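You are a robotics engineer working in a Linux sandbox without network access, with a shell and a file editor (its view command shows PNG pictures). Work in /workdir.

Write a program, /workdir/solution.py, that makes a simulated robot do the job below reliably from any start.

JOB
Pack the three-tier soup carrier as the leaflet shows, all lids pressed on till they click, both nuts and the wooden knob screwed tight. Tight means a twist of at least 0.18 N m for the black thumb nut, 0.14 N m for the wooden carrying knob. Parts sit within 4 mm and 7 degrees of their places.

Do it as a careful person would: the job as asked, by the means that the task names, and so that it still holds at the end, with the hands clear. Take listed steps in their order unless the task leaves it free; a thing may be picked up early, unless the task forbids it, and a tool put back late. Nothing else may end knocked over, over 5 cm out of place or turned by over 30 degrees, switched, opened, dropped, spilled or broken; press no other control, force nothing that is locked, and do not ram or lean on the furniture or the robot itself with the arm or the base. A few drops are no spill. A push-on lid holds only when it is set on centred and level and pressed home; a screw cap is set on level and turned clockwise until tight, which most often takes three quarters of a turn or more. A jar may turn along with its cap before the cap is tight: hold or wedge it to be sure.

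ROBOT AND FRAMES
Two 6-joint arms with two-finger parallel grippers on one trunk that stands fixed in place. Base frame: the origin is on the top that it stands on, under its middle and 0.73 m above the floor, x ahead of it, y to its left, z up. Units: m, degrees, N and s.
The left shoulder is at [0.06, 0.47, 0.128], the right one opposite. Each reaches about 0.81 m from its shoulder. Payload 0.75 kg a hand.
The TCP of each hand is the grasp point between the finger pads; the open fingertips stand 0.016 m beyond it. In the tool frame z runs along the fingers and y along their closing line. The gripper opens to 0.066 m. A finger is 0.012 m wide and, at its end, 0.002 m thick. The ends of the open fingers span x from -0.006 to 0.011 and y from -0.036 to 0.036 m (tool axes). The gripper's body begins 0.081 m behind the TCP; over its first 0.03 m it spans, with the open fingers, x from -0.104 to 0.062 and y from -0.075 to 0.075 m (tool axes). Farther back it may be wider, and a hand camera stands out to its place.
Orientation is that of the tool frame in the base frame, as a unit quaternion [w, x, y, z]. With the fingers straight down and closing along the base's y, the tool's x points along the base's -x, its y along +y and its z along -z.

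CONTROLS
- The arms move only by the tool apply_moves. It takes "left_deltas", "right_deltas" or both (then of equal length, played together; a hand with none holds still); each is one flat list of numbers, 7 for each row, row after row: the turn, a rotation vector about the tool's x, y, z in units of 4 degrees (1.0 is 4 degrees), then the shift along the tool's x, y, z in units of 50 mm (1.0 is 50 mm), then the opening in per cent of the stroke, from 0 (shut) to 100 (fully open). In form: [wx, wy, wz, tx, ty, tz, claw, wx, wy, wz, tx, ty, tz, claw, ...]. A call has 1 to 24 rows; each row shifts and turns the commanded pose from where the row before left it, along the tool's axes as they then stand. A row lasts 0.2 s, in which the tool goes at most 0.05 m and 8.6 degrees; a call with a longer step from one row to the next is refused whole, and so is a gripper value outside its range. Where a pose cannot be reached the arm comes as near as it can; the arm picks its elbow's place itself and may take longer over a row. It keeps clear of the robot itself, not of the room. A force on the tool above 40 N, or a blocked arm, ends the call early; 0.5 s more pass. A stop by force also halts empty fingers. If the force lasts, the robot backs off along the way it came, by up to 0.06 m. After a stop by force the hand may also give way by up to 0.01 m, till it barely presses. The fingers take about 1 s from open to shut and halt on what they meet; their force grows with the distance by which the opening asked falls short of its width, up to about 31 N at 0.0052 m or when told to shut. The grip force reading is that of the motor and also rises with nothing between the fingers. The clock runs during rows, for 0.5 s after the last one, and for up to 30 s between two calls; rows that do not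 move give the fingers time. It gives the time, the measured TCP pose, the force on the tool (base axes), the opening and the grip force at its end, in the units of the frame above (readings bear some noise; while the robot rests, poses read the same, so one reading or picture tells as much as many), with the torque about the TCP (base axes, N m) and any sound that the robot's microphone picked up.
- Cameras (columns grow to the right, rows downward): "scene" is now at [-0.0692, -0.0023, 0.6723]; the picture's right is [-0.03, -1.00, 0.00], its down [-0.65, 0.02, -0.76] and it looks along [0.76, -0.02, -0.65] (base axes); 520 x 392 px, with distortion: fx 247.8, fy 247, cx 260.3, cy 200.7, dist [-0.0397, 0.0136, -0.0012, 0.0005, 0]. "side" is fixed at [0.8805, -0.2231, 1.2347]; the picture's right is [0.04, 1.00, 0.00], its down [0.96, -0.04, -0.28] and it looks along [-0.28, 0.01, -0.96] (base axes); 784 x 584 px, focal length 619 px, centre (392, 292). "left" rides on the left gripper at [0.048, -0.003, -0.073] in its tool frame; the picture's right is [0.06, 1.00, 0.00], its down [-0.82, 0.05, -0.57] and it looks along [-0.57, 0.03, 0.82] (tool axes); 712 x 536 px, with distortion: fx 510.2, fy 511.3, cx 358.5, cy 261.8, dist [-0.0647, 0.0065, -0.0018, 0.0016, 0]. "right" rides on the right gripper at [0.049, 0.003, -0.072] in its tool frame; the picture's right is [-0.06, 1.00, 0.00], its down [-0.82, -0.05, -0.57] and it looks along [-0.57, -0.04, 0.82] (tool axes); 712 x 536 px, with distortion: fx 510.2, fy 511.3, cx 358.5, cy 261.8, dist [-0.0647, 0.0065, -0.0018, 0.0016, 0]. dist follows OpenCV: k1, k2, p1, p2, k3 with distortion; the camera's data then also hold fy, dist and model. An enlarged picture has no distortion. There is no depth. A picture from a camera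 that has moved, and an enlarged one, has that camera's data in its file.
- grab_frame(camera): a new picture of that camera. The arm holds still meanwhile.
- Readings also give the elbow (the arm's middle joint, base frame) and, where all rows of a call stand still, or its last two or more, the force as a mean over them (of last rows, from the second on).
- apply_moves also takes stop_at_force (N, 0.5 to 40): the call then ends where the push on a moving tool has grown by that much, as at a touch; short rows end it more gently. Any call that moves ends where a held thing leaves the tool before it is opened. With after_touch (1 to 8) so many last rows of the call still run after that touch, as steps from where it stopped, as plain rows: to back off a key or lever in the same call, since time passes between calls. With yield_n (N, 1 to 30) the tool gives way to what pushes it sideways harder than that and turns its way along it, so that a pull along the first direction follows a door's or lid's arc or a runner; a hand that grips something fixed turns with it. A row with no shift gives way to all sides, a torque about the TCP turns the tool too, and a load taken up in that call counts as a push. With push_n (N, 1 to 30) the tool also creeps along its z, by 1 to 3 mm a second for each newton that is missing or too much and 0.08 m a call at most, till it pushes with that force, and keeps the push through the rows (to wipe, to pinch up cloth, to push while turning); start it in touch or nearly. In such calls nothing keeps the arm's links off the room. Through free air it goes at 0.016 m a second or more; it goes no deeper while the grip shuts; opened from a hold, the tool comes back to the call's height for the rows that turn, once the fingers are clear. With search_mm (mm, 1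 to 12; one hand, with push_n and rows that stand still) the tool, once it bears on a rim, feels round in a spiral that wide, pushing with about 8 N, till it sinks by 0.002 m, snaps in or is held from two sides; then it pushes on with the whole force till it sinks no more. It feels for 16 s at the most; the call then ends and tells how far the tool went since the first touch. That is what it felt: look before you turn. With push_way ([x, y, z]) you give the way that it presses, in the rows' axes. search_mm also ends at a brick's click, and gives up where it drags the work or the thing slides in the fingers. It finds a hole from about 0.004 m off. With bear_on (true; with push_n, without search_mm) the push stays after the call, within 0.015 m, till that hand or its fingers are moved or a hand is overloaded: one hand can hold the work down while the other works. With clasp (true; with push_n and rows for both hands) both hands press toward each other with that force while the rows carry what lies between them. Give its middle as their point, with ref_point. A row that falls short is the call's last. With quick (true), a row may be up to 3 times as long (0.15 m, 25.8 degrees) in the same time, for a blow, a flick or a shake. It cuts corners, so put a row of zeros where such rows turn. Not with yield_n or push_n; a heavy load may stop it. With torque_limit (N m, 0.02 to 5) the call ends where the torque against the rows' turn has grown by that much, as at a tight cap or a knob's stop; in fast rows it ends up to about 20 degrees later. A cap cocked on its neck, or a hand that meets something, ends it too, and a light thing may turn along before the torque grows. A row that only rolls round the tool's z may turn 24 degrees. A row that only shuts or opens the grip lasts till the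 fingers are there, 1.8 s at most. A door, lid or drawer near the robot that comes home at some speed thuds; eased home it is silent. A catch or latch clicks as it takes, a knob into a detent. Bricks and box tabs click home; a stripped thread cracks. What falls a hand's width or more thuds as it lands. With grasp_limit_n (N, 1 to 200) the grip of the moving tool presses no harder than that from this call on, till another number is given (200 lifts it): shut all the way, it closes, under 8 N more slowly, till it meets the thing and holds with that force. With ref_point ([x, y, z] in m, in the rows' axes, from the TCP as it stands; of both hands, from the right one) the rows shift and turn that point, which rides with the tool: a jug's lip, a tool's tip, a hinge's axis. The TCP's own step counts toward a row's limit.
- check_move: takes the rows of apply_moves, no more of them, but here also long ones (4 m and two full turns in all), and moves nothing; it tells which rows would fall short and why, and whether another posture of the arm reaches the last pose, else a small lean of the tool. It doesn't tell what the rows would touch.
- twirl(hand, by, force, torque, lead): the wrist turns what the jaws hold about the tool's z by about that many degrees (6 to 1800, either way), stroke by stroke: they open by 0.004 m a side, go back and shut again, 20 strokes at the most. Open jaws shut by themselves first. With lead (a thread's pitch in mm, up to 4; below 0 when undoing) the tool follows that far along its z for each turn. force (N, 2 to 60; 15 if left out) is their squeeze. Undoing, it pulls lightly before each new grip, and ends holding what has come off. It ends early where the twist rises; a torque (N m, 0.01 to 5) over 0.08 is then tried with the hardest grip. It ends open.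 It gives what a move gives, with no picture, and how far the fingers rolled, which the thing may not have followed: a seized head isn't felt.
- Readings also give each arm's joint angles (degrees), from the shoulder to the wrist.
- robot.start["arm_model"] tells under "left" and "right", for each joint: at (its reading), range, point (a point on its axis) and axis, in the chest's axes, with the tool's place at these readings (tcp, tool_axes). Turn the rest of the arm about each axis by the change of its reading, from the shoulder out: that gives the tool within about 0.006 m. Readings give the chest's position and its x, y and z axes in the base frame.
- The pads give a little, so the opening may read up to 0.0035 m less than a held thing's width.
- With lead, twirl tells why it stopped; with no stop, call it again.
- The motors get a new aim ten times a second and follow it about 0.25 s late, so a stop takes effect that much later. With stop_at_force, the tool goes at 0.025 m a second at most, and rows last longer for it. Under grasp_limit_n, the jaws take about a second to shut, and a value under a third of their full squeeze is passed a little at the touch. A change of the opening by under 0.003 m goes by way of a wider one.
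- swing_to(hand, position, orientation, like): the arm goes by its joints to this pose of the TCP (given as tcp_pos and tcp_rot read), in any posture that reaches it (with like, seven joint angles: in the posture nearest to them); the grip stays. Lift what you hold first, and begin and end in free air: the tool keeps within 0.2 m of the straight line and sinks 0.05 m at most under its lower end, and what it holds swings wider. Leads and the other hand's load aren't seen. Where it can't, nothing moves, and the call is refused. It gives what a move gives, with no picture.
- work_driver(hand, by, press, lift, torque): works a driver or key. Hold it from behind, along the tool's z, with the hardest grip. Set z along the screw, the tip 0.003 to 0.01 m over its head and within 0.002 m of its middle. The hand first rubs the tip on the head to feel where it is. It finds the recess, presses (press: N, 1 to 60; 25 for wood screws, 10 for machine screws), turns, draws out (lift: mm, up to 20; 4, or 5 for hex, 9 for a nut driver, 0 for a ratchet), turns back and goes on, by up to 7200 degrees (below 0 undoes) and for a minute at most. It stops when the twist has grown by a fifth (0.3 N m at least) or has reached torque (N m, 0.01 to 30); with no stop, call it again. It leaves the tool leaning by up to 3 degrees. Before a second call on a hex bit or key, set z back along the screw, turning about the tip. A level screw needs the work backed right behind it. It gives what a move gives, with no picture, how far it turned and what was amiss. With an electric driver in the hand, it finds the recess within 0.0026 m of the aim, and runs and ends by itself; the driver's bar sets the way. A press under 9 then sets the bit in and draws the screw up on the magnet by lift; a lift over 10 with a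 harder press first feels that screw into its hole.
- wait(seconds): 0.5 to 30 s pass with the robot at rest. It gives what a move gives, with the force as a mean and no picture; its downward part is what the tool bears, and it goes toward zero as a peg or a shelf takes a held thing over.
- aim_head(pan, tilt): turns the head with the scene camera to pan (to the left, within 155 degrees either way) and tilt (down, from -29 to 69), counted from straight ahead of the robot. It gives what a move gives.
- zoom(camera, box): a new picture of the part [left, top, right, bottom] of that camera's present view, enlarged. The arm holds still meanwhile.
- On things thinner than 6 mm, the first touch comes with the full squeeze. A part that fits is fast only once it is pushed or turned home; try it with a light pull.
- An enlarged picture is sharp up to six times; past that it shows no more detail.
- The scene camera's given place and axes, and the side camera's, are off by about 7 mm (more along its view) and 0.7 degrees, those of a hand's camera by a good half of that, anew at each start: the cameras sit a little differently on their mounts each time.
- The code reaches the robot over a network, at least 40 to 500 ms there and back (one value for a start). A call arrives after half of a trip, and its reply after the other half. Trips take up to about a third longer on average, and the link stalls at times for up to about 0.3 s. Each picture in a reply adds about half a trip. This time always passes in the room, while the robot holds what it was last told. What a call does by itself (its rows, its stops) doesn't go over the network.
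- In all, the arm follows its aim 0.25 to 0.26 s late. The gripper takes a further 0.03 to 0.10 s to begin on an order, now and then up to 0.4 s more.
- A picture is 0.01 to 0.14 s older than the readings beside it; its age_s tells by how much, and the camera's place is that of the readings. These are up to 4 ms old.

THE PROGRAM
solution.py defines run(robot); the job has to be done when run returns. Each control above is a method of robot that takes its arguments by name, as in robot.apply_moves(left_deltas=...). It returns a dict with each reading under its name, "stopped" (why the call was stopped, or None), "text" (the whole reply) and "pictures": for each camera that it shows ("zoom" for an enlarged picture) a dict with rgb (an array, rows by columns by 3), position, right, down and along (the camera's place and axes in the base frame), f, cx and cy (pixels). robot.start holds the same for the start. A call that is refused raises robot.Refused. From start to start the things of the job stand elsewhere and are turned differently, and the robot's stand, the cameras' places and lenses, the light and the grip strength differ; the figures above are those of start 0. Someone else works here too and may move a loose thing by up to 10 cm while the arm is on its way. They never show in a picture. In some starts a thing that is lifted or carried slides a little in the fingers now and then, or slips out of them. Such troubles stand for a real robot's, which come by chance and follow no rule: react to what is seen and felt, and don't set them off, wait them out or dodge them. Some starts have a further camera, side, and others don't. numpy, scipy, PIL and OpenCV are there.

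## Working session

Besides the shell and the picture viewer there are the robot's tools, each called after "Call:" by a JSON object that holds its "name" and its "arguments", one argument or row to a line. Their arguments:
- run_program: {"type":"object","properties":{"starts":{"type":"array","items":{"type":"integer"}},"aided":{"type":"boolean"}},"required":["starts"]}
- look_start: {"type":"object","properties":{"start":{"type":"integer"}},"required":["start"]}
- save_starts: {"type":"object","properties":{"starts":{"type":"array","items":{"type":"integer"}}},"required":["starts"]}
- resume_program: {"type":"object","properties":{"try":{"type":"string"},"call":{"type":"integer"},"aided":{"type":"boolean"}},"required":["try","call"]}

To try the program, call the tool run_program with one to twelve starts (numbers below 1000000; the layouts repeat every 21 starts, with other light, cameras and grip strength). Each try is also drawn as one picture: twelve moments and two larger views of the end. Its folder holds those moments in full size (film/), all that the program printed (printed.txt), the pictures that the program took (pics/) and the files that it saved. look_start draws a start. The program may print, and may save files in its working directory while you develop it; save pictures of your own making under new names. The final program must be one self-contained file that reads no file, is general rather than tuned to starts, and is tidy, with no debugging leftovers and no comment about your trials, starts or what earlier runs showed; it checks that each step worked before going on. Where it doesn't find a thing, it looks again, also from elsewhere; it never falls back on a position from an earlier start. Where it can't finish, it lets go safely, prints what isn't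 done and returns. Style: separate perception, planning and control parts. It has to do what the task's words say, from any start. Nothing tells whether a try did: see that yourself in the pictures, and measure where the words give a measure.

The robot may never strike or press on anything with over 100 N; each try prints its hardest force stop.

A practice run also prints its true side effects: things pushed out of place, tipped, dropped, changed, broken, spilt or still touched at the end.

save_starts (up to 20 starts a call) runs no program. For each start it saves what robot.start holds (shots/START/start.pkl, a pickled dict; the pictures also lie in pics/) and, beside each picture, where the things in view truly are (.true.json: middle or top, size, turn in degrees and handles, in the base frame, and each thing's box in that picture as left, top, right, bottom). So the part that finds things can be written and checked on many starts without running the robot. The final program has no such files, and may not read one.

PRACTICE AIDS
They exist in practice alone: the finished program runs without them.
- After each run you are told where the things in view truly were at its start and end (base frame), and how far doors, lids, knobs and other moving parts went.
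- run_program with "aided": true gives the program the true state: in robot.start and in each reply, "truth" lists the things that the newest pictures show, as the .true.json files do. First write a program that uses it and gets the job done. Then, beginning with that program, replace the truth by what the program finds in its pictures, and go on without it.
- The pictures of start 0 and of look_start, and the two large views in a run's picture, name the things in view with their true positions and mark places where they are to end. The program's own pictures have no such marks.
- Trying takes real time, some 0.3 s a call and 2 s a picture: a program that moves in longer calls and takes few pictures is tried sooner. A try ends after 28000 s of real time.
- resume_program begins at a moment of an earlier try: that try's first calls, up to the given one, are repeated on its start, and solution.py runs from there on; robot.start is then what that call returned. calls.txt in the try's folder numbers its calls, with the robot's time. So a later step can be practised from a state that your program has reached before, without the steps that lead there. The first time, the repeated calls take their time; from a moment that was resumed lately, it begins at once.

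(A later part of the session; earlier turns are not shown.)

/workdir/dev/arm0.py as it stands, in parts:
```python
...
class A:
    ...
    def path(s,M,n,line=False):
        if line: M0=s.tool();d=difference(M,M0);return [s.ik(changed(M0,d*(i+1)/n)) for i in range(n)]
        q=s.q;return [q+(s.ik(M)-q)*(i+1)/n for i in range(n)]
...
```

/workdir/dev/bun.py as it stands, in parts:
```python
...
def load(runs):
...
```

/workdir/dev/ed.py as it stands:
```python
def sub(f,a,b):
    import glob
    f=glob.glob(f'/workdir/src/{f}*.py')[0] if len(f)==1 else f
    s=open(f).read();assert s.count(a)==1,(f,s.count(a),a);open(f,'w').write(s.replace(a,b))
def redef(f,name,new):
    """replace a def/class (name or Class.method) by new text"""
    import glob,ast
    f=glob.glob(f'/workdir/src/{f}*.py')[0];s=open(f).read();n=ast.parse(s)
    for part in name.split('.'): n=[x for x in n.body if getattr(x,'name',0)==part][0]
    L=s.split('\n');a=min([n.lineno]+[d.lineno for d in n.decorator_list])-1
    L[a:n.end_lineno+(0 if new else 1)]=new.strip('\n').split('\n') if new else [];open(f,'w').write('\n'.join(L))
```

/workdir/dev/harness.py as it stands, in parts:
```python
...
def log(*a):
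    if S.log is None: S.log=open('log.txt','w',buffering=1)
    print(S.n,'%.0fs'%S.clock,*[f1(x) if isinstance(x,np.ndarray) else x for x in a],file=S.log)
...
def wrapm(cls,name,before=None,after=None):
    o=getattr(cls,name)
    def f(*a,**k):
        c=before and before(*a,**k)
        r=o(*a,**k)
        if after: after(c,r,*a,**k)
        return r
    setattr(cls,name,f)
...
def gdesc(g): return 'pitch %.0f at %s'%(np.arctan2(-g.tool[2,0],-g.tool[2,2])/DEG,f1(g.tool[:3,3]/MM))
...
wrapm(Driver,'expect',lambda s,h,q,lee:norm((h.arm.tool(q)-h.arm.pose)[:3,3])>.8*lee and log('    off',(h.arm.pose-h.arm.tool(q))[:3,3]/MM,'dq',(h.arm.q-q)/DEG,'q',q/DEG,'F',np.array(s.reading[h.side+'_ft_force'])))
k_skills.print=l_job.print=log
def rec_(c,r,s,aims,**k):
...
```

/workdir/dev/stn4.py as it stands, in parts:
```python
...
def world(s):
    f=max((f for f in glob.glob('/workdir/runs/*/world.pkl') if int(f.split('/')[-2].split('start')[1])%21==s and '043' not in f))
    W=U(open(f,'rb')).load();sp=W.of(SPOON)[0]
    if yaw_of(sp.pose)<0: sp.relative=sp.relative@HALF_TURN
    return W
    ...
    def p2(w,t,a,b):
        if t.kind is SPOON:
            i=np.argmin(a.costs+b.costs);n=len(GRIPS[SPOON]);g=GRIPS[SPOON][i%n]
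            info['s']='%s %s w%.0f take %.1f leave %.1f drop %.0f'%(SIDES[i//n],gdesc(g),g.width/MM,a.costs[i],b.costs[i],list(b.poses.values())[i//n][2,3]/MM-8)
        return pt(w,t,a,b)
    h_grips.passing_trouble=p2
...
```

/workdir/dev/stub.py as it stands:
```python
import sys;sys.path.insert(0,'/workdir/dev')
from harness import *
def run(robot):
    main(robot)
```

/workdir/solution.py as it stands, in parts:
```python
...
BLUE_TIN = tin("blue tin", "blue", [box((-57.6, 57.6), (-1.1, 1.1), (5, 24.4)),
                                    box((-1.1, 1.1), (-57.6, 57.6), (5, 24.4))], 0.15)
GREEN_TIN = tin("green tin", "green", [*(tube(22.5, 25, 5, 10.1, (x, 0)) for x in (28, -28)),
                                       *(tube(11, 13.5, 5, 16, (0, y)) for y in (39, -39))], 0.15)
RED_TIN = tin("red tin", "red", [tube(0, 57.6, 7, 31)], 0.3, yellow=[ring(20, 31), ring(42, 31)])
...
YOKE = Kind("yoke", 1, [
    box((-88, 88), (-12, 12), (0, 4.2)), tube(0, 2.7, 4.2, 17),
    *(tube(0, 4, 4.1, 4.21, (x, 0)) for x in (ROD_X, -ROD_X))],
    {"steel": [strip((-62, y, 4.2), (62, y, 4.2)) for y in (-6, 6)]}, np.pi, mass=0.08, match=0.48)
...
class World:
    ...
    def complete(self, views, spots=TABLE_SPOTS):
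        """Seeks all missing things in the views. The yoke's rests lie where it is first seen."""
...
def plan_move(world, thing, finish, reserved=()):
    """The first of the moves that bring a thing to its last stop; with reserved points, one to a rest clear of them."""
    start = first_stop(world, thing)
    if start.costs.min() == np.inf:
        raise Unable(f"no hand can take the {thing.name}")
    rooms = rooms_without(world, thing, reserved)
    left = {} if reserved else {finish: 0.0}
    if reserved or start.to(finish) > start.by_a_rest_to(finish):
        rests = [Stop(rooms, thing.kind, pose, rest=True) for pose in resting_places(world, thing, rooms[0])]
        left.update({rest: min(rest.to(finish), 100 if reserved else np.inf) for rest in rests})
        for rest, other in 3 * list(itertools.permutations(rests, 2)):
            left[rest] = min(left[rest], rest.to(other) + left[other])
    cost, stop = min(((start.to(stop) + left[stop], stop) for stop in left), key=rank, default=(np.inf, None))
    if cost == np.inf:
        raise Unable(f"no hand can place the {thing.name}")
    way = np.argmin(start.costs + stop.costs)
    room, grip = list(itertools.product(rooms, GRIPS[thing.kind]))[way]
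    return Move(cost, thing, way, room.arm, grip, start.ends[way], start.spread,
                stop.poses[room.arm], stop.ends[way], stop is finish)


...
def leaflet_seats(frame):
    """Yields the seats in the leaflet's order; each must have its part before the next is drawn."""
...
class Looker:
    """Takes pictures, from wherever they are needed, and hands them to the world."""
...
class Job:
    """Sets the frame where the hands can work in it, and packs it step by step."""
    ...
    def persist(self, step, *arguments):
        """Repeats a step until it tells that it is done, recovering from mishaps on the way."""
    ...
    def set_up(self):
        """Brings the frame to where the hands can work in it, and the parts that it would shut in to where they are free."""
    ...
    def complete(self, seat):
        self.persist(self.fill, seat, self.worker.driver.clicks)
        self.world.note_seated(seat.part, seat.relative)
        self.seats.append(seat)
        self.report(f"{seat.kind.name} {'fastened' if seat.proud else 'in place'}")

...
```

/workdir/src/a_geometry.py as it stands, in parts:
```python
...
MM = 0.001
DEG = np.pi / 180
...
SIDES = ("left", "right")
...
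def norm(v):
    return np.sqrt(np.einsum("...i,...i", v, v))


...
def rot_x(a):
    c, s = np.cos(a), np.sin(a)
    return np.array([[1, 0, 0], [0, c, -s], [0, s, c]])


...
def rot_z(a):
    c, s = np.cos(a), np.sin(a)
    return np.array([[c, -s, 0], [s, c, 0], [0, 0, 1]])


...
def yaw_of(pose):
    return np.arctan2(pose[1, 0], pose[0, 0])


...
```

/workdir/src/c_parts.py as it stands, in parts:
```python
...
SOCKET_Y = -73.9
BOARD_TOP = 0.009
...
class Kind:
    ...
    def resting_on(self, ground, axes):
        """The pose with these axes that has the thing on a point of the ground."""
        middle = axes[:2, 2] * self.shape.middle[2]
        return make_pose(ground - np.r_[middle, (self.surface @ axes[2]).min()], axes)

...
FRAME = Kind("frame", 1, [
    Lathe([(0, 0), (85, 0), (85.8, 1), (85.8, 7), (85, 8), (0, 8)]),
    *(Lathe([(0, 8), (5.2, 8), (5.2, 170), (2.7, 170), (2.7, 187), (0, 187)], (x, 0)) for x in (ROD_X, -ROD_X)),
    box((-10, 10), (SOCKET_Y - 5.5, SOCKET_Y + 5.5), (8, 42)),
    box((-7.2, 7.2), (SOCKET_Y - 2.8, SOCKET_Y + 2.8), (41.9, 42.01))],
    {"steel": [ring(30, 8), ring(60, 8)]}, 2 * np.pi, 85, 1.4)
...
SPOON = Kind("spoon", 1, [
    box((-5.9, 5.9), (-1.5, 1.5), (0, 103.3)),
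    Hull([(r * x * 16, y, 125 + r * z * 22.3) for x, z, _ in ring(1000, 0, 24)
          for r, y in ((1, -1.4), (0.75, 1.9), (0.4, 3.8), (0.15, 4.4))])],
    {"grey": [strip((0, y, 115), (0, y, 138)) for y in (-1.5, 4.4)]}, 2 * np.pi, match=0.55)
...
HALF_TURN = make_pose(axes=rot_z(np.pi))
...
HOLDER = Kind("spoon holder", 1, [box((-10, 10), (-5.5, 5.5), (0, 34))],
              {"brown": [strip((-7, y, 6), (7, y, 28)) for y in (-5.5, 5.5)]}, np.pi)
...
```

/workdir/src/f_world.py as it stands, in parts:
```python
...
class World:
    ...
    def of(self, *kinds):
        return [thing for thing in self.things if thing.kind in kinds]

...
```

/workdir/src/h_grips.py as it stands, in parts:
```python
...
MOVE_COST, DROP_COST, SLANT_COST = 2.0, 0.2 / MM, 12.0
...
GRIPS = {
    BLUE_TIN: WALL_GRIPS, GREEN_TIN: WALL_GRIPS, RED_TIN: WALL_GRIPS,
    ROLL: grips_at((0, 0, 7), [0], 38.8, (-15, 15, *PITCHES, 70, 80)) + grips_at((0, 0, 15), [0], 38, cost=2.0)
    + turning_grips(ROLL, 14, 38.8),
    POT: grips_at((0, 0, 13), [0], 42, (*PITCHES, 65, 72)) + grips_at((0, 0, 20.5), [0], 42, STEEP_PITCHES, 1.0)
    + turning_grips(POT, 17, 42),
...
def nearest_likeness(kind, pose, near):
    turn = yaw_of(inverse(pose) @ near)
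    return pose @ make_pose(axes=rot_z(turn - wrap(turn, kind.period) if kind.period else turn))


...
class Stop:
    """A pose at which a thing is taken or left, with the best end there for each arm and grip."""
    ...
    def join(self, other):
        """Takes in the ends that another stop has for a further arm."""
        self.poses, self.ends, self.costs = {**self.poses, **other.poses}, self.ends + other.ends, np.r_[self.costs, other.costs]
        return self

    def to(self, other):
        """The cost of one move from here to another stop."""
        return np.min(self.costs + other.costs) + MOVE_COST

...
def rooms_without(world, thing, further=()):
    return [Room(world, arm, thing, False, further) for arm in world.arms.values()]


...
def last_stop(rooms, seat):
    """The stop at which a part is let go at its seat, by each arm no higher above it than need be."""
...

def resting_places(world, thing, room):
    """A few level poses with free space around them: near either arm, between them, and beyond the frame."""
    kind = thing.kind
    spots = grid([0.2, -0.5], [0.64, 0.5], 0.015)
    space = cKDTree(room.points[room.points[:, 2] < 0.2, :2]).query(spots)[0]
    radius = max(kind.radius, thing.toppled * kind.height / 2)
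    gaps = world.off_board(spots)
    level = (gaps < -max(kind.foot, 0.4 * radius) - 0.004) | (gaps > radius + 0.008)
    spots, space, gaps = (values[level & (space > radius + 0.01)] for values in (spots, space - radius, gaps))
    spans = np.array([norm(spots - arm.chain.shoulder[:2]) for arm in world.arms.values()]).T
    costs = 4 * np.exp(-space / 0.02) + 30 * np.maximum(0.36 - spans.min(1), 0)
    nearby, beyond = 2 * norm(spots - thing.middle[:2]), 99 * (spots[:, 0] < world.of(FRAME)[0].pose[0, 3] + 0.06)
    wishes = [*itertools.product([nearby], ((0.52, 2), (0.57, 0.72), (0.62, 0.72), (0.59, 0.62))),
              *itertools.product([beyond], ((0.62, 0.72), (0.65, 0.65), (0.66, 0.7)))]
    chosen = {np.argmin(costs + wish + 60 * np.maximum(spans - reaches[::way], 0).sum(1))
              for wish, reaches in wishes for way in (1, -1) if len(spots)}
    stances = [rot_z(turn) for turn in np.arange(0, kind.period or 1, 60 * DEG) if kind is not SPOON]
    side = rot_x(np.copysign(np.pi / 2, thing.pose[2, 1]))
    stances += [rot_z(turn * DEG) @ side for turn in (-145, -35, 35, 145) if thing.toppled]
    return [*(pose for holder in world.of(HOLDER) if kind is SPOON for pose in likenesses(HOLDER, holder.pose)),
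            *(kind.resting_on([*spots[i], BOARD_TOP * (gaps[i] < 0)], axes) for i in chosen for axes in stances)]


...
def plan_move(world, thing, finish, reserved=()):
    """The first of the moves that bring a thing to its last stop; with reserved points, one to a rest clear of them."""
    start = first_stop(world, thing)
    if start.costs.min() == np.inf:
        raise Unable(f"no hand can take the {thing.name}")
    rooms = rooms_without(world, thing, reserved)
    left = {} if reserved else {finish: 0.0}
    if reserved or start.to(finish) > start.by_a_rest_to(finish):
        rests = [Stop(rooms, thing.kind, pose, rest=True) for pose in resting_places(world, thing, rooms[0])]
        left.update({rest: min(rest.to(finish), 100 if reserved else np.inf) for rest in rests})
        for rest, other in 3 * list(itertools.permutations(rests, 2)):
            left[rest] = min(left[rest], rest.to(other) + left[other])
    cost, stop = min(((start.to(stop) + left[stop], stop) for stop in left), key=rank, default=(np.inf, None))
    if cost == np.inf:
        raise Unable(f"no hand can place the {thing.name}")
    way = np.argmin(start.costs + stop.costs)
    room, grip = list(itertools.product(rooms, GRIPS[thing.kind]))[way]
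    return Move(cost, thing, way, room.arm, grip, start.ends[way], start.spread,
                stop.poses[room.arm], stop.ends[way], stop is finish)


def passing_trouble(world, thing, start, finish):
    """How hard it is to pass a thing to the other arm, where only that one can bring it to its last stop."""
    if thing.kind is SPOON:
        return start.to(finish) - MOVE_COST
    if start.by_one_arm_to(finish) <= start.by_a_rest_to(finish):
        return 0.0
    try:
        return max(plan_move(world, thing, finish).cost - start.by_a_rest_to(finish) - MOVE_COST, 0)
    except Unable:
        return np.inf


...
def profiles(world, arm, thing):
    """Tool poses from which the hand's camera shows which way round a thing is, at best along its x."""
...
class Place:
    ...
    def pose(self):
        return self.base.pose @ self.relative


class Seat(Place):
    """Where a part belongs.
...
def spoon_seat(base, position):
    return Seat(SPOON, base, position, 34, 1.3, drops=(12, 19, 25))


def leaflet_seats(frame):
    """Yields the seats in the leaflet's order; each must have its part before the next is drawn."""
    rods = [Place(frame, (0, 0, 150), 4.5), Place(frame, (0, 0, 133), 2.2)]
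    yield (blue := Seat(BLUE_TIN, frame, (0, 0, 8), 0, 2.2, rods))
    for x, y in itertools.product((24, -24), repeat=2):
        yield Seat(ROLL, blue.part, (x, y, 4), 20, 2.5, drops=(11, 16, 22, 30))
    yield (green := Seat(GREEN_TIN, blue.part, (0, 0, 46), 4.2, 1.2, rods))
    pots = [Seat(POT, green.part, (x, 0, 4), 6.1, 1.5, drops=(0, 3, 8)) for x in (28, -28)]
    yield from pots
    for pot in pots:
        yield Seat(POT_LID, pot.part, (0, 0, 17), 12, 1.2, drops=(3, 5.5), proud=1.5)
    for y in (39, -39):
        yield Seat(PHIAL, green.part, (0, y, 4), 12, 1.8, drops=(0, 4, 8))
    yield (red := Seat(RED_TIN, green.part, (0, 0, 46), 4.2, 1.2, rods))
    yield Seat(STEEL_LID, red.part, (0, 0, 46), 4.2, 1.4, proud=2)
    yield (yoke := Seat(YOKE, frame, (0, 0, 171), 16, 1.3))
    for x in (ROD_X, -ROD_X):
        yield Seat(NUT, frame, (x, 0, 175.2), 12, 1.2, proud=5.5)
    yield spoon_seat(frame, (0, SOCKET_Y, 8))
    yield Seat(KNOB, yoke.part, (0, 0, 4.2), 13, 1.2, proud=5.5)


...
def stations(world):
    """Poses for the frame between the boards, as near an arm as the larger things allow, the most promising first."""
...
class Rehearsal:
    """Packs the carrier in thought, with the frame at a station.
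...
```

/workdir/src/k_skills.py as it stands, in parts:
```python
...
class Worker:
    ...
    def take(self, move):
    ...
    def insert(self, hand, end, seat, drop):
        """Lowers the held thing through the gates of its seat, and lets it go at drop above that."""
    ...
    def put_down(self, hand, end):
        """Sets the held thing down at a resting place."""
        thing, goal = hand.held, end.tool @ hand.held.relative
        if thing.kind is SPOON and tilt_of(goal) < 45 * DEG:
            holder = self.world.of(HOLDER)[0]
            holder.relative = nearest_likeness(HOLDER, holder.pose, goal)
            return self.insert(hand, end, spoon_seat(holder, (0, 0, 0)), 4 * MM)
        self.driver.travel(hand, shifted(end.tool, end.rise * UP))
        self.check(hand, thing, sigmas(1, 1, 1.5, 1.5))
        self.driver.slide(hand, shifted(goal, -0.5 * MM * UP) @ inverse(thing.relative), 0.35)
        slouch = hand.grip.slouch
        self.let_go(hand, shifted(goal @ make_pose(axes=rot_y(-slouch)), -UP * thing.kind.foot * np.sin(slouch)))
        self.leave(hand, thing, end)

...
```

```bash
cd /workdir; cat > /tmp/e.py <<'E'
from ed import *
sub('h','''    """How hard it is to pass a thing to the other arm, where only that one can bring it to its last stop."""
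    if thing.kind is SPOON:
        return start.to(finish) - MOVE_COST
''','''    """How hard it is to pass a thing to the other arm, where only that one can bring it to its last stop.

    The spoon stays with one arm, but may be turned half round in its holder first.
    """
    if thing.kind is SPOON:
        turned = Stop(rooms_without(world, thing), SPOON, thing.pose @ HALF_TURN)
        return min(start.to(finish), np.hypot(start.to(turned), turned.to(finish)) - MOVE_COST / 2) - MOVE_COST
''')
sub('dev/stn4.py','''        return pt(w,t,a,b)''','''        r=pt(w,t,a,b)
        if t.kind is SPOON: info['s']+=' trouble %.1f'%r
        return r''')
E
./py /tmp/e.py; (V=1 ./py dev/stn4.py 13 6 10 > /tmp/o1 2>&1 &  V=1 ./py dev/stn4.py 4 20 14 16 > /tmp/o2 2>&1; wait); cat /tmp/o1 /tmp/o2 | grep -v "max inf"
```

```text
   13 [394.2 -97.0] -62 cost 8.0 max 4.0 carry 0.6 left pitch -20 at [4.6 1.4 135.0] w5 take 0.5 leave inf drop 19 trouble 4.0
   13 [394.2 -97.0] -37 cost 10.8 max 8.2 carry 0.7 left pitch -20 at [4.6 1.4 135.0] w5 take 0.5 leave inf drop 25 trouble 8.2
   13 [394.2 -97.0] -92 cost 7.3 max 3.1 carry 0.6 left pitch -20 at [4.6 1.4 135.0] w5 take 0.5 leave inf drop 12 trouble 3.1
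13 BEST [394.2 -97.0] -92 cost 7.3 max 3.1 left pitch -20 at [4.6 1.4 135.0] w5 take 0.5 leave inf drop 12 trouble 3.1 59s
   6 [370.3 -28.4] -33 cost 8.4 max 4.1 carry 0.6 left pitch 38 at [-3.3 1.4 137.9] w5 take 2.4 leave 4.8 drop 19 trouble 4.1
   6 [370.3 -28.4] -3 cost 9.8 max 5.9 carry 0.6 left pitch 38 at [0.0 2.3 134.9] w32 take 1.4 leave 4.5 drop 19 trouble 5.9
   6 [364.3  55.2] 27 cost 8.2 max 3.8 carry 0.8 left pitch 20 at [0.0 -0.1 134.7] w32 take 1.2 leave 2.6 drop 12 trouble 3.8
6 BEST [364.3  55.2] 27 cost 8.2 max 3.8 left pitch 20 at [0.0 -0.1 134.7] w32 take 1.2 leave 2.6 drop 12 trouble 3.8 48s
   10 [406.2 -16.4] -5 cost 15.0 max 6.0 carry 0.8 left pitch 38 at [0.0 2.3 134.9] w32 take 1.3 leave 4.7 drop 19 trouble 6.0
10 BEST [406.2 -16.4] -5 cost 15.0 max 6.0 left pitch 38 at [0.0 2.3 134.9] w32 take 1.3 leave 4.7 drop 19 trouble 6.0 181s
   4 [373.3 -94.0] -54 cost 7.2 max 4.1 carry 0.8 left pitch -20 at [4.6 1.4 135.0] w5 take 0.4 leave inf drop 19 trouble 4.1
   4 [373.3 -94.0] -84 cost 7.1 max 3.0 carry 0.8 left pitch -20 at [4.6 1.4 135.0] w5 take 0.4 leave inf drop 12 trouble 3.0
4 BEST [373.3 -94.0] -84 cost 7.1 max 3.0 left pitch -20 at [4.6 1.4 135.0] w5 take 0.4 leave inf drop 12 trouble 3.0 48s
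   20 [412.1 -40.3] -46 cost 10.1 max 3.9 carry 0.6 left pitch -20 at [4.6 1.4 135.0] w5 take 0.5 leave inf drop 12 trouble 3.9
   20 [412.1 -40.3] -76 cost 10.0 max 4.5 carry 0.6 left pitch -20 at [4.6 1.4 135.0] w5 take 0.5 leave inf drop 12 trouble 3.1
   20 [412.1 -40.3] -21 cost 16.2 max 13.5 carry 0.8 left pitch -20 at [4.6 1.4 135.0] w5 take 0.5 leave inf drop 25 trouble 13.5
   20 [412.1 -40.3] -106 cost 10.4 max 4.7 carry 0.6 left pitch 10 at [0.6 1.4 136.9] w5 take 3.8 leave 9.8 drop 12 trouble 2.9
   20 [421.1  37.3] -76 cost 16.1 max 6.8 carry 0.6 left pitch 0 at [-0.0 -3.0 132.5] w32 take 1.8 leave 2.6 drop 12 trouble 2.9
   20 [421.1  37.3] -106 cost 14.8 max 6.4 carry 0.6 left pitch 10 at [-0.6 1.4 141.9] w5 take 0.9 leave 2.4 drop 12 trouble 2.8
   20 [421.1  37.3] -21 cost 19.1 max 10.0 carry 0.8 left pitch 30 at [0.0 1.3 135.0] w32 take 1.2 leave 4.9 drop 12 trouble 3.4
20 BEST [412.1 -40.3] -76 cost 10.0 max 4.5 left pitch -20 at [4.6 1.4 135.0] w5 take 0.5 leave inf drop 12 trouble 3.1 227s
   14 [370.3  76.1] 59 cost 10.4 max 4.9 carry 0.6 left pitch 30 at [2.3 1.4 143.0] w5 take 0.8 leave 2.6 drop 12 trouble 3.4
   14 [370.3  76.1] 89 cost 10.5 max 5.5 carry 0.6 left pitch 10 at [-0.6 1.4 141.9] w5 take 0.7 leave 2.0 drop 12 trouble 2.6
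   14 [370.3  76.1] 119 cost 10.2 max 4.1 carry 0.7 left pitch 10 at [-0.6 1.4 141.9] w5 take 0.7 leave 1.9 drop 12 trouble 2.4
   14 [370.3  76.1] 144 cost 9.8 max 4.0 carry 0.7 left pitch 10 at [-0.6 1.4 141.9] w5 take 0.7 leave 1.9 drop 12 trouble 2.1
14 BEST [370.3  76.1] 144 cost 9.8 max 4.0 left pitch 10 at [-0.6 1.4 141.9] w5 take 0.7 leave 1.9 drop 12 trouble 2.1 116s
   16 [352.3 -28.4] 147 cost 7.4 max 2.9 carry 0.7 left pitch 20 at [0.9 1.4 142.7] w5 take 0.7 leave 2.0 drop 12 trouble 2.4
16 BEST [352.3 -28.4] 147 cost 7.4 max 2.9 left pitch 20 at [0.9 1.4 142.7] w5 take 0.7 leave 2.0 drop 12 trouble 2.4 17s
```

```bash
cd /workdir; grep -H STATION runs/*start{10,31,52,73,94}/log.txt 2>/dev/null; cat > /tmp/a.py <<'E'
from stn4 import *
def show(W,st):
    r=Rehearsal(W,st);names=['carry']
    for k in ('blue',*['roll']*4,'green','pot','pot','lid','lid','phial','phial','red','steel','yoke','nut','nut','spoon','knob'): names+=[k+'.'+x for x in ('fin','pass','start')]+[k+'.screw']*(k in('nut','knob'))
    print(st[:2,3]/MM,'%.0f'%(yaw_of(st)/DEG),'cost %.1f'%r.cost,' '.join('%s %.1f'%(n,t) for n,t in zip(names,r.troubles) if t>2.9),flush=True)
if __name__=='__main__':
    W=U(open(f'/workdir/runs/{sys.argv[1]}/world.pkl','rb')).load();sp=W.of(SPOON)[0]
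    if yaw_of(sp.pose)<0: sp.relative=sp.relative@HALF_TURN
    for st in stations(W): show(W,st)
E
cp /tmp/a.py dev/stn5.py; (./py dev/stn5.py 041_start94 > /tmp/o1 2>&1 & ./py dev/stn5.py 040_start73 > /tmp/o2 2>&1; wait); cat /tmp/o1; echo; cat /tmp/o2
```

```text
runs/036_start31/log.txt:132 306s STATION [406.2 -19.4] -35 max trouble 4.7
runs/037_start52/log.txt:123 274s STATION [403.2 -16.4] -35 max trouble 5.3
runs/039_start73/log.txt:120 280s STATION [406.2 -16.4] -35 max trouble 5.3
runs/040_start73/log.txt:149 317s STATION [403.2 -16.4] -35 max trouble 5.2
runs/041_start94/log.txt:122 285s STATION [406.2 -16.4] -60 max trouble 5.9
[415.1 -82.1] -35 cost 53.2 lid.start 16.0 nut.start 5.9 spoon.pass inf
[415.1 -82.1] -5 cost 72.0 roll.fin 4.2 lid.start 9.2 yoke.pass inf nut.start 5.9 spoon.pass inf
[415.1 -82.1] -60 cost 71.3 roll.fin 2.9 lid.start inf nut.start 5.9 spoon.pass inf
[415.1 -82.1] 25 cost 52.4 roll.fin 3.0 lid.start 5.9 yoke.pass inf nut.screw 3.3 nut.start 5.9 spoon.pass 10.7
[415.1 -82.1] 50 cost 71.7 pot.fin 3.3 lid.fin 3.7 lid.start 6.0 yoke.pass inf nut.screw 3.4 nut.start 5.9 spoon.pass inf
[406.2 -16.4] 25 cost 52.2 roll.fin 3.6 roll.fin 4.2 roll.fin 3.1 pot.fin 3.5 lid.fin 3.8 lid.start 5.2 yoke.pass inf nut.screw 3.9 nut.start 5.9 spoon.pass 5.7
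[406.2 -16.4] -5 cost 15.0 roll.fin 3.8 roll.fin 4.1 pot.fin 3.2 lid.fin 3.8 lid.start 5.2 nut.screw 3.8 nut.start 5.9 spoon.pass 6.0
[406.2 -16.4] 50 cost 53.1 roll.fin 4.0 roll.fin 5.8 pot.pass 5.5 lid.pass 8.0 lid.start 5.2 phial.fin 3.1 yoke.pass inf nut.screw 3.0 nut.start 5.9 spoon.pass 5.7
[406.2 -16.4] -35 cost 51.7 roll.fin 3.8 roll.fin 5.4 lid.start 5.2 phial.fin 3.0 nut.start 5.9 spoon.pass inf
[406.2 -16.4] -60 cost 51.4 roll.fin 3.2 roll.fin 3.2 roll.fin 3.9 lid.start 5.2 phial.fin 2.9 nut.start 5.9 spoon.pass inf

[412.1 -82.1] -35 cost 51.7 lid.start 9.8 nut.start 5.8 spoon.pass inf
[412.1 -82.1] -5 cost 72.0 roll.fin 4.2 lid.start 9.1 yoke.pass inf nut.start 5.8 spoon.pass inf
[412.1 -82.1] -60 cost 53.2 roll.fin 3.1 lid.start 15.6 nut.start 5.8 spoon.pass inf
[412.1 -82.1] 25 cost 52.2 roll.fin 3.0 lid.start 5.9 yoke.pass inf nut.screw 3.3 nut.start 5.8 spoon.pass 9.8
[412.1 -82.1] 50 cost 71.7 pot.fin 3.3 lid.fin 3.7 lid.start 5.9 yoke.pass inf nut.screw 3.4 nut.start 5.8 spoon.pass inf
[403.2 -16.4] 25 cost 52.1 roll.fin 2.9 roll.fin 3.5 roll.fin 4.2 roll.fin 3.1 pot.fin 3.4 lid.fin 3.7 lid.start 5.2 yoke.pass inf nut.screw 3.8 nut.start 5.8 spoon.pass 5.7
[403.2 -16.4] -5 cost 14.9 roll.fin 4.0 roll.fin 2.9 roll.fin 4.1 pot.fin 3.2 lid.fin 3.8 lid.start 5.2 nut.screw 3.8 nut.start 5.8 spoon.pass 5.9
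[403.2 -16.4] 50 cost 53.0 roll.fin 4.0 roll.fin 5.7 pot.pass 4.2 lid.pass 8.3 lid.start 5.2 phial.fin 3.1 yoke.pass inf nut.screw 3.0 nut.start 5.8 spoon.pass 5.7
[403.2 -16.4] -35 cost 51.6 roll.fin 3.4 roll.fin 5.2 lid.start 5.2 phial.fin 3.0 nut.start 5.8 spoon.pass inf
[403.2 -16.4] -60 cost 51.5 roll.fin 3.2 roll.fin 3.2 roll.fin 4.0 lid.start 5.2 phial.fin 2.9 nut.start 5.8 spoon.pass inf
```

```bash
cd /workdir; cat > /tmp/a.py <<'E'
from stn4 import *
W=U(open(f'/workdir/runs/{sys.argv[1]}/world.pkl','rb')).load();sp=W.of(SPOON)[0]
if yaw_of(sp.pose)<0: sp.relative=sp.relative@HALF_TURN
def desc(a,b):
    i=np.argmin(a.costs+b.costs);n=len(GRIPS[SPOON]);g=GRIPS[SPOON][i%n]
    return '%s %s w%.0f take %.1f leave %.1f'%(SIDES[i//n],gdesc(g),g.width/MM,a.costs[i],b.costs[i])
pt=h_grips.passing_trouble
def p2(w,t,a,b):
    if t.kind is SPOON:
        rooms=rooms_without(w,t);seat=spoon_seat(w.of(FRAME)[0],(0,SOCKET_Y,8));seat.relative=seat.relative@HALF_TURN
        l=last_stop(rooms,seat);s=Stop(rooms,SPOON,seat.pose)
        print('  in',desc(a,l),'| in0',desc(a,s),'| turn',desc(s,b))
    return pt(w,t,a,b)
h_grips.passing_trouble=p2
for st in stations(W)[-2:]:
    r=Rehearsal(W,st);print(st[:2,3]/MM,yaw_of(st)/DEG,norm(np.array([t for t in r.troubles if t<50])))
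E
./py /tmp/a.py 041_start94; grep -h "FASTEN nut" runs/04[01]*/log.txt runs/039*/log.txt | awk '{print $7}' | sort -n | uniq -c | tr '\n' ';'
```

```text
  in left pitch 38 at [3.3 1.4 137.9] w5 take 0.4 leave 2.2 | in0 left pitch -20 at [4.6 1.4 135.0] w5 take 0.6 leave inf | turn left pitch -20 at [4.6 1.4 135.0] w5 take inf leave inf
[406.2 -16.4] -34.68601479286896 12.999694095514009
  in left pitch 20 at [0.9 1.4 137.7] w5 take 0.4 leave 1.3 | in0 left pitch -20 at [4.6 1.4 135.0] w5 take 0.6 leave inf | turn right pitch 0 at [0.0 1.0 132.5] w32 take 2.4 leave 1.4
[406.2 -16.4] -59.68601479286895 12.104565460271335
      6 0;      6 3;      8 6;     10 9;      6 12;      3 15;      3 18;      1 21;
```

```bash
cd /workdir; cat > /tmp/a.py <<'E'
from stn4 import *
f=sorted(glob.glob(f'/workdir/runs/{sys.argv[1]}/ck/*done*'),key=lambda f:int(os.path.basename(f).split('_')[0]))[-3]
job=U(open(f,'rb')).load();W=job.world;sp=W.of(SPOON)[0];print(len(job.seats),sp.pose[:3,3]/MM)
for arm in W.arms.values():
    for t in (sp,job.frame):
        t0=time.time();ps=list(itertools.islice(profiles(W,arm,t),3));print(t.name,[f1(p[:3,3]/MM) for p in ps],'%.1fs'%(time.time()-t0))
seat=spoon_seat(job.frame,(0,SOCKET_Y,8));rng=np.random.default_rng(1)
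for i in range(6):
    side=rot_x(np.pi/2*(1 if i%2 else -1));sp.parent=None
    sp.relative=SPOON.resting_on(np.array([rng.uniform(.4,.5),rng.choice([-.3,.33]),BOARD_TOP]),rot_z(rng.uniform(0,6.28))@side);sp.grips_tried=[]
    t0=time.time()
    try: m=plan_move(W,sp,last_stop(rooms_without(W,sp),seat));print(i,sp.middle/MM,'cost %.1f take %.1f'%(m.cost,m.take.cost),gdesc(m.grip),m.last,m.goal[:3,3]/MM,'%.0fs'%(time.time()-t0))
    except Unable as e: print(i,sp.middle/MM,e)
E
(./py /tmp/a.py 041_start86 > /tmp/o1 2>&1 & ./py /tmp/a.py 041_start94 > /tmp/o2 2>&1; wait); cat /tmp/o1 /tmp/o2
```

```text
17 [492.4 234.8   9.4]
spoon ['[476.6 305.5 189.4]', '[473.9 319.2 168.5]', '[459.2 277.6 205.9]'] 0.0s
frame ['[255.7 48.3 216.3]', '[196.9 85.1 290.7]', '[265.1 154.5 290.7]'] 0.1s
spoon ['[467.6 28.4 205.5]', '[418.8 116.7 184.4]', '[318.0 119.9 205.5]'] 0.0s
frame ['[163.1 -46.1 290.7]', '[284.3 -39.6 160.5]', '[411.0 -134.7 160.5]'] 0.1s
0 [451.2 330.0  11.9] cost 9.2 take 0.4 pitch -70 at [-0.0 -16.8 92.9] True [428.7  27.3  19.8] 0s
1 [494.9 330.0  12.0] cost 24.1 take 0.4 pitch -70 at [0.5 20.5 125.7] False [586.9 -15.5   1.5] 1s
2 [ 442.3 -300.0   11.9] cost 31.2 take 1.4 pitch -42 at [4.0 -17.0 127.3] False [517.1  90.1   4.4] 1s
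3 [455.0 330.0  12.0] cost 14.6 take 1.7 pitch -55 at [0.0 20.0 95.0] False [492.5 234.5   9.1] 1s
4 [475.4 330.0  11.9] cost 9.1 take 0.3 pitch -70 at [-0.0 -16.8 92.9] True [428.7  27.3  19.8] 0s
5 [478.8 330.0  12.0] cost 24.2 take 0.5 pitch -70 at [0.5 20.5 125.7] False [586.9 -15.5   1.5] 1s
17 [541.4 183.6   9.0]
spoon ['[528.5 255.0 189.0]', '[526.2 268.9 168.1]', '[510.0 227.8 205.6]'] 0.0s
frame ['[330.0 90.4 129.0]', '[292.5 143.1 169.5]', '[317.9 107.5 216.2]'] 0.0s
spoon ['[512.9 48.1 184.0]'] 0.0s
frame ['[477.8 -338.4 142.8]', '[468.9 -298.1 223.4]', '[457.0 -243.3 113.0]'] 0.1s
0 [451.2 330.0  11.9] cost 14.1 take 0.4 pitch -70 at [-0.0 -16.8 92.9] False [541.9 183.6   9.0] 1s
1 [494.9 330.0  12.0] no hand can place the spoon
2 [ 442.3 -300.0   11.9] cost 37.7 take 1.3 pitch 135 at [-0.0 -16.6 87.8] False [546.5 -75.2   4.4] 1s
3 [455.0 330.0  12.0] no hand can place the spoon
4 [475.4 330.0  11.9] cost 13.8 take 0.5 pitch 45 at [-0.0 -10.9 99.1] False [541.9 183.6   9.0] 1s
5 [478.8 330.0  12.0] no hand can place the spoon
```

```bash
cd /workdir; cat > /tmp/e.py <<'E'
from ed import *
sub('h','''    The spoon stays with one arm, but may be turned half round in its holder first.
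    """
    if thing.kind is SPOON:
        turned = Stop(rooms_without(world, thing), SPOON, thing.pose @ HALF_TURN)
        return min(start.to(finish), np.hypot(start.to(turned), turned.to(finish)) - MOVE_COST / 2) - MOVE_COST
''','''    The spoon can only be taken anew where it stands half turned: in its holder or in its socket.
    """
    if thing.kind is SPOON:
        rooms = rooms_without(world, thing)
        detours = [np.hypot(start.to(there), back.to(finish)) - MOVE_COST / 2
                   for there, back in ([Stop(rooms, SPOON, thing.pose @ HALF_TURN)] * 2, wrong_way_stops(world, rooms))]
        return min(start.to(finish), *detours) - MOVE_COST
''')
sub('h','''def resting_places(world, thing, room):''','''def wrong_way_stops(world, rooms):
    """The stops at which the spoon is left in its socket the wrong way round, and taken from there."""
    seat = spoon_seat(world.of(FRAME)[0], True)
    return last_stop(rooms, seat), Stop(rooms, SPOON, seat.pose)


def resting_places(world, thing, room):''')
sub('h','''            left[rest] = min(left[rest], rest.to(other) + left[other])
''','''            left[rest] = min(left[rest], rest.to(other) + left[other])
        if thing.kind is SPOON:
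            # Which way round a lying spoon is only shows once it stands.
            there, back = wrong_way_stops(world, rooms)
            left[there] = 0.0 if thing.toppled else min(back.to(stop) + left[stop] for stop in left)
''')
redef('h','spoon_seat','''
def spoon_seat(base, turned=False):
    """The spoon's place in its holder, or in the frame's socket, where its hollow faces outward unless it is turned."""
    seat = Seat(SPOON, base, (0, SOCKET_Y, 8) if base.kind is FRAME else (0, 0, 0), 34, 1.3, drops=(12, 19, 25))
    for place in (seat, *seat.gates) if turned else ():
        place.relative = place.relative @ HALF_TURN
    return seat
''')
sub('h','''    yield spoon_seat(frame, (0, SOCKET_Y, 8))''','''    yield spoon_seat(frame)''')
sub('k','''            holder = self.world.of(HOLDER)[0]
            holder.relative = nearest_likeness(HOLDER, holder.pose, goal)
            return self.insert(hand, end, spoon_seat(holder, (0, 0, 0)), 4 * MM)
''','''            seat = min((spoon_seat(base, turned) for base in self.world.of(HOLDER, FRAME) for turned in (False, True)),
                       key=lambda seat: np.abs(seat.pose - goal).sum())
            return self.insert(hand, end, seat, max((goal - seat.pose)[2, 3], 4 * MM))
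''')
E
./py /tmp/e.py; sed -i 's/spoon_seat(job.frame,(0,SOCKET_Y,8))/spoon_seat(job.frame)/' /tmp/a.py; cp /tmp/a.py dev/lying2.py;  (./py /tmp/a.py 041_start94 > /tmp/o1 2>&1 & ./py dev/stn5.py 040_start73 > /tmp/o2 2>&1; wait); cat /tmp/o1 /tmp/o2
```

```text
17 [541.4 183.6   9.0]
spoon ['[528.5 255.0 189.0]', '[526.2 268.9 168.1]', '[510.0 227.8 205.6]'] 0.0s
frame ['[330.0 90.4 129.0]', '[292.5 143.1 169.5]', '[317.9 107.5 216.2]'] 0.0s
spoon ['[512.9 48.1 184.0]'] 0.0s
frame ['[477.8 -338.4 142.8]', '[468.9 -298.1 223.4]', '[457.0 -243.3 113.0]'] 0.1s
0 [451.2 330.0  11.9] cost 14.1 take 0.4 pitch -70 at [-0.0 -16.8 92.9] False [541.9 183.6   9.0] 1s
1 [494.9 330.0  12.0] no hand can place the spoon
2 [ 442.3 -300.0   11.9] cost 37.7 take 1.3 pitch 135 at [-0.0 -16.6 87.8] False [546.5 -75.2   4.4] 1s
3 [455.0 330.0  12.0] no hand can place the spoon
4 [475.4 330.0  11.9] cost 13.8 take 0.5 pitch 45 at [-0.0 -10.9 99.1] False [541.9 183.6   9.0] 1s
5 [478.8 330.0  12.0] no hand can place the spoon
[412.1 -82.1] -35 cost 19.8 lid.start 9.8 nut.start 5.8 spoon.pass 14.8
[412.1 -82.1] -5 cost 72.0 roll.fin 4.2 lid.start 9.1 yoke.pass inf nut.start 5.8 spoon.pass inf
[412.1 -82.1] -60 cost 18.7 roll.fin 3.1 lid.start 15.6 nut.start 5.8 spoon.pass 4.5
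[412.1 -82.1] 25 cost 52.2 roll.fin 3.0 lid.start 5.9 yoke.pass inf nut.screw 3.3 nut.start 5.8 spoon.pass 9.8
[412.1 -82.1] 50 cost 71.7 pot.fin 3.3 lid.fin 3.7 lid.start 5.9 yoke.pass inf nut.screw 3.4 nut.start 5.8 spoon.pass inf
[403.2 -16.4] 25 cost 52.1 roll.fin 2.9 roll.fin 3.5 roll.fin 4.2 roll.fin 3.1 pot.fin 3.4 lid.fin 3.7 lid.start 5.2 yoke.pass inf nut.screw 3.8 nut.start 5.8 spoon.pass 5.7
[403.2 -16.4] -5 cost 14.9 roll.fin 4.0 roll.fin 2.9 roll.fin 4.1 pot.fin 3.2 lid.fin 3.8 lid.start 5.2 nut.screw 3.8 nut.start 5.8 spoon.pass 5.9
[403.2 -16.4] 50 cost 53.0 roll.fin 4.0 roll.fin 5.7 pot.pass 4.2 lid.pass 8.3 lid.start 5.2 phial.fin 3.1 yoke.pass inf nut.screw 3.0 nut.start 5.8 spoon.pass 5.7
[403.2 -16.4] -35 cost 51.6 roll.fin 3.4 roll.fin 5.2 lid.start 5.2 phial.fin 3.0 nut.start 5.8 spoon.pass inf
[403.2 -16.4] -60 cost 12.8 roll.fin 3.2 roll.fin 3.2 roll.fin 4.0 lid.start 5.2 phial.fin 2.9 nut.start 5.8 spoon.pass 3.9
```

```bash
cd /workdir; cat > /tmp/e.py <<'E'
from ed import *
sub('h','''        for rest, other in 3 * list(itertools.permutations(rests, 2)):
            left[rest] = min(left[rest], rest.to(other) + left[other])
''','')
sub('h','''min(back.to(stop) + left[stop] for stop in left)
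''','''min(back.to(stop) + left[stop] for stop in left)
        for rest, other in 3 * list(itertools.product(rests, left)):
            left[rest] = min(left[rest], rest.to(other) + left[other])
''')
sub('dev/harness.py','''k_skills.print=l_job.print=log''','''wrapm(World,'weigh_facing',None,lambda c,r,W,t,vs:log('FACING',t.name,len(vs),'%.2f yaw %.0f'%(t.facing,yaw_of(t.pose)/DEG)))
k_skills.print=l_job.print=log''')
E
./py /tmp/e.py; ./py dev/lying2.py 041_start94 | tail -6; cat > dev/spoonexp.py <<'E'
"""short try: frame, tins, yoke, then the spoon"""
from harness import *
def run_(job):
    W=job.world;w=job.worker
    mo=Looker.make_out_facings
    def wrong(s,views=()):
        if views:
            for t in W.of(FRAME,SPOON): t.relative=t.relative@HALF_TURN
        mo(s,views)
    Looker.make_out_facings=wrong
    job.persist(job.find_things);job.set_up()
    for seat in leaflet_seats(job.frame):
        if seat.kind in (BLUE_TIN,GREEN_TIN,RED_TIN,YOKE,SPOON): job.complete(seat)
Job.run=run_
E
sed 's/from harness import/from spoonexp import/' dev/stub.py > solution.py
```

```text
0 [451.2 330.0  11.9] cost 14.1 take 0.4 pitch -70 at [-0.0 -16.8 92.9] False [541.9 183.6   9.0] 2s
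1 [494.9 330.0  12.0] cost 13.1 take 0.8 pitch -70 at [0.0 19.7 92.9] False [541.9 183.6   9.0] 1s
2 [ 442.3 -300.0   11.9] cost 37.7 take 1.3 pitch 135 at [-0.0 -16.6 87.8] False [546.5 -75.2   4.4] 1s
3 [455.0 330.0  12.0] cost 12.7 take 0.6 pitch -55 at [0.0 20.0 95.0] False [541.9 183.6   9.0] 1s
4 [475.4 330.0  11.9] cost 13.8 take 0.5 pitch 45 at [-0.0 -10.9 99.1] False [541.9 183.6   9.0] 1s
5 [478.8 330.0  12.0] cost 13.1 take 0.8 pitch -70 at [0.0 19.7 92.9] False [541.9 183.6   9.0] 1s
```

Call:
{"name": "run_program", "arguments": {
  "starts": [10,13,20,4]
}}

```text
start 10: the program ran to its end; ended at 719 s after 455 calls; force stops 0; side effects: none; picture: runs/046_start10/film.png
truly, at the start (base frame, m): carrier frame middle [0.519, -0.05, 0.093], turned -5.0 degrees; blue tin middle [0.447, -0.468, 0.034], turned 41.0 degrees; green tin middle [0.65, -0.496, 0.034], turned 177.0 degrees; red soup tin middle [0.391, 0.34, 0.034], turned -100.0 degrees; mini roll middle [0.391, -0.211, 0.024], turned 166.0 degrees; mini roll middle [0.383, -0.027, 0.015], turned 36.0 degrees; mini roll middle [0.467, -0.208, 0.024], turned 176.0 degrees; mini roll middle [0.247, -0.32, 0.015], turned 23.0 degrees; chutney pot middle [0.581, -0.289, 0.024], turned -27.0 degrees; oil phial middle [0.367, -0.093, 0.019], turned 141.0 degrees; chutney pot middle [0.705, -0.321, 0.021], turned 75.0 degrees; oil phial middle [0.373, 0.213, 0.028], turned 84.0 degrees; carrier yoke middle [0.465, 0.105, 0.026], turned -180.0 degrees; carrier spoon middle [0.541, 0.18, 0.083], turned 90.0 degrees; chutney lid middle [0.677, -0.009, 0.008], turned 106.0 degrees; chutney lid middle [0.676, -0.248, 0.017], turned 143.0 degrees
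truly, at the end (base frame, m): carrier frame middle [0.407, -0.017, 0.093], turned -60.0 degrees; blue tin middle [0.407, -0.017, 0.033], turned 120.0 degrees; green tin middle [0.407, -0.017, 0.079], turned -60.0 degrees; red soup tin middle [0.407, -0.017, 0.125], turned 120.0 degrees; mini roll middle [0.391, -0.211, 0.024], turned 166.0 degrees; mini roll middle [0.425, -0.313, 0.024], turned 67.0 degrees; mini roll middle [0.467, -0.208, 0.024], turned 176.0 degrees; mini roll middle [0.247, -0.32, 0.015], turned 23.0 degrees; chutney pot middle [0.581, -0.289, 0.024], turned -27.0 degrees; oil phial middle [0.5, -0.284, 0.028], turned 66.0 degrees; chutney pot middle [0.706, -0.321, 0.021], turned 75.0 degrees; oil phial middle [0.373, 0.213, 0.028], turned 84.0 degrees; carrier yoke middle [0.408, -0.017, 0.179], turned -60.0 degrees; carrier spoon middle [0.346, -0.052, 0.082], turned -60.0 degrees; chutney lid middle [0.677, -0.009, 0.008], turned 106.0 degrees; chutney lid middle [0.676, -0.248, 0.017], turned 143.0 degrees
finished

start 13: the program ran to its end; ended at 628 s after 382 calls; force stops 0; side effects: none; picture: runs/046_start13/film.png
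truly, at the start (base frame, m): carrier frame middle [0.411, -0.037, 0.093], turned -92.0 degrees; blue tin middle [0.36, -0.485, 0.034], turned -35.0 degrees; green tin middle [0.598, -0.481, 0.034], turned 170.0 degrees; red soup tin middle [0.327, 0.349, 0.034], turned -149.0 degrees; mini roll middle [0.273, -0.325, 0.015], turned 100.0 degrees; mini roll middle [0.382, -0.287, 0.024], turned -28.0 degrees; mini roll middle [0.597, -0.214, 0.024], turned 132.0 degrees; mini roll middle [0.498, -0.224, 0.024], turned 131.0 degrees; chutney pot middle [0.633, -0.07, 0.015], turned -80.0 degrees; oil phial middle [0.532, 0.196, 0.028], turned 19.0 degrees; chutney pot middle [0.625, -0.138, 0.015], turned -169.0 degrees; oil phial middle [0.246, 0.198, 0.019], turned 153.0 degrees; carrier yoke middle [0.466, 0.103, 0.026], turned 9.0 degrees; carrier spoon middle [0.491, 0.18, 0.083], turned 90.0 degrees; chutney lid middle [0.65, -0.363, 0.016], turned 0.0 degrees; chutney lid middle [0.557, -0.02, 0.008], turned 88.0 degrees
truly, at the end (base frame, m): carrier frame middle [0.393, -0.099, 0.093], turned -93.0 degrees; blue tin middle [0.393, -0.1, 0.033], turned 87.0 degrees; green tin middle [0.393, -0.1, 0.079], turned -94.0 degrees; red soup tin middle [0.393, -0.101, 0.125], turned 87.0 degrees; mini roll middle [0.273, -0.325, 0.015], turned 100.0 degrees; mini roll middle [0.382, -0.287, 0.024], turned -28.0 degrees; mini roll middle [0.597, -0.214, 0.024], turned 132.0 degrees; mini roll middle [0.498, -0.224, 0.024], turned 131.0 degrees; chutney pot middle [0.633, -0.07, 0.015], turned -80.0 degrees; oil phial middle [0.532, 0.196, 0.028], turned 19.0 degrees; chutney pot middle [0.625, -0.138, 0.015], turned -169.0 degrees; oil phial middle [0.246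, 0.198, 0.019], turned 153.0 degrees; carrier yoke middle [0.393, -0.1, 0.179], turned -93.0 degrees; carrier spoon middle [0.32, -0.096, 0.082], turned -93.0 degrees; chutney lid middle [0.65, -0.363, 0.016], turned 0.0 degrees; chutney lid middle [0.557, -0.02, 0.008], turned 88.0 degrees
finished

start 20: the program ran to its end; ended at 776 s after 432 calls; force stops 0; side effects: none; picture: runs/046_start20/film.png
truly, at the start (base frame, m): carrier frame middle [0.542, 0.004, 0.093], turned -77.0 degrees; blue tin middle [0.419, -0.438, 0.034], turned -5.0 degrees; green tin middle [0.606, -0.385, 0.034], turned 87.0 degrees; red soup tin middle [0.367, 0.404, 0.034], turned -68.0 degrees; mini roll middle [0.429, -0.324, 0.024], turned -177.0 degrees; mini roll middle [0.472, -0.162, 0.024], turned 180.0 degrees; mini roll middle [0.381, 0.0, 0.015], turned 22.0 degrees; mini roll middle [0.355, -0.295, 0.02], turned 137.0 degrees; chutney pot middle [0.462, -0.261, 0.024], turned 58.0 degrees; oil phial middle [0.676, 0.203, 0.028], turned -94.0 degrees; chutney pot middle [0.707, -0.399, 0.019], turned 99.0 degrees; oil phial middle [0.49, 0.285, 0.028], turned -20.0 degrees; carrier yoke middle [0.465, 0.155, 0.026], turned 180.0 degrees; carrier spoon middle [0.542, 0.23, 0.083], turned 90.0 degrees; chutney lid middle [0.628, -0.193, 0.017], turned 129.0 degrees; chutney lid middle [0.552, -0.222, 0.017], turned 83.0 degrees
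truly, at the end (base frame, m): carrier frame middle [0.409, -0.046, 0.093], turned -77.0 degrees; blue tin middle [0.41, -0.047, 0.033], turned 103.0 degrees; green tin middle [0.41, -0.048, 0.079], turned 102.0 degrees; red soup tin middle [0.41, -0.047, 0.125], turned 103.0 degrees; mini roll middle [0.429, -0.324, 0.024], turned -177.0 degrees; mini roll middle [0.472, -0.162, 0.024], turned 180.0 degrees; mini roll middle [0.393, -0.207, 0.024], turned 8.0 degrees; mini roll middle [0.355, -0.295, 0.02], turned 137.0 degrees; chutney pot middle [0.462, -0.261, 0.024], turned 58.0 degrees; oil phial middle [0.676, 0.203, 0.028], turned -94.0 degrees; chutney pot middle [0.707, -0.399, 0.019], turned 99.0 degrees; oil phial middle [0.49, 0.285, 0.028], turned -20.0 degrees; carrier yoke middle [0.411, -0.047, 0.179], turned 103.0 degrees; carrier spoon middle [0.34, -0.062, 0.082], turned -74.0 degrees; chutney lid middle [0.628, -0.193, 0.017], turned 129.0 degrees; chutney lid middle [0.552, -0.222, 0.017], turned 83.0 degrees
finished

start 4: the program ran to its end; ended at 795 s after 449 calls; force stops 0; side effects: none; picture: runs/046_start4/film.png
truly, at the start (base frame, m): carrier frame middle [0.531, -0.065, 0.093], turned -84.0 degrees; blue tin middle [0.326, -0.458, 0.034], turned -29.0 degrees; green tin middle [0.613, -0.442, 0.034], turned 72.0 degrees; red soup tin middle [0.354, 0.353, 0.034], turned -44.0 degrees; mini roll middle [0.373, -0.282, 0.024], turned 86.0 degrees; mini roll middle [0.461, -0.332, 0.024], turned -9.0 degrees; mini roll middle [0.386, -0.013, 0.015], turned -6.0 degrees; mini roll middle [0.356, -0.088, 0.015], turned -16.0 degrees; chutney pot middle [0.526, -0.294, 0.024], turned 86.0 degrees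; oil phial middle [0.673, 0.391, 0.019], turned -164.0 degrees; chutney pot middle [0.53, -0.226, 0.024], turned 86.0 degrees; oil phial middle [0.548, 0.27, 0.028], turned 137.0 degrees; carrier yoke middle [0.415, 0.105, 0.026], turned -180.0 degrees; carrier spoon middle [0.491, 0.18, 0.083], turned 90.0 degrees; chutney lid middle [0.383, -0.22, 0.017], turned -18.0 degrees; chutney lid middle [0.615, -0.231, 0.017], turned 86.0 degrees
truly, at the end (base frame, m): carrier frame middle [0.384, -0.096, 0.093], turned -83.0 degrees; blue tin middle [0.384, -0.096, 0.033], turned -84.0 degrees; green tin middle [0.384, -0.096, 0.079], turned 96.0 degrees; red soup tin middle [0.384, -0.097, 0.125], turned 97.0 degrees; mini roll middle [0.373, -0.282, 0.024], turned 86.0 degrees; mini roll middle [0.461, -0.332, 0.024], turned -9.0 degrees; mini roll middle [0.462, -0.254, 0.024], turned -37.0 degrees; mini roll middle [0.462, -0.432, 0.024], turned -75.0 degrees; chutney pot middle [0.526, -0.294, 0.024], turned 86.0 degrees; oil phial middle [0.673, 0.391, 0.019], turned -164.0 degrees; chutney pot middle [0.53, -0.226, 0.024], turned 86.0 degrees; oil phial middle [0.548, 0.27, 0.028], turned 137.0 degrees; carrier yoke middle [0.385, -0.096, 0.179], turned 97.0 degrees; carrier spoon middle [0.314, -0.103, 0.082], turned -82.0 degrees; chutney lid middle [0.383, -0.22, 0.017], turned -18.0 degrees; chutney lid middle [0.615, -0.231, 0.017], turned 86.0 degrees
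finished
```

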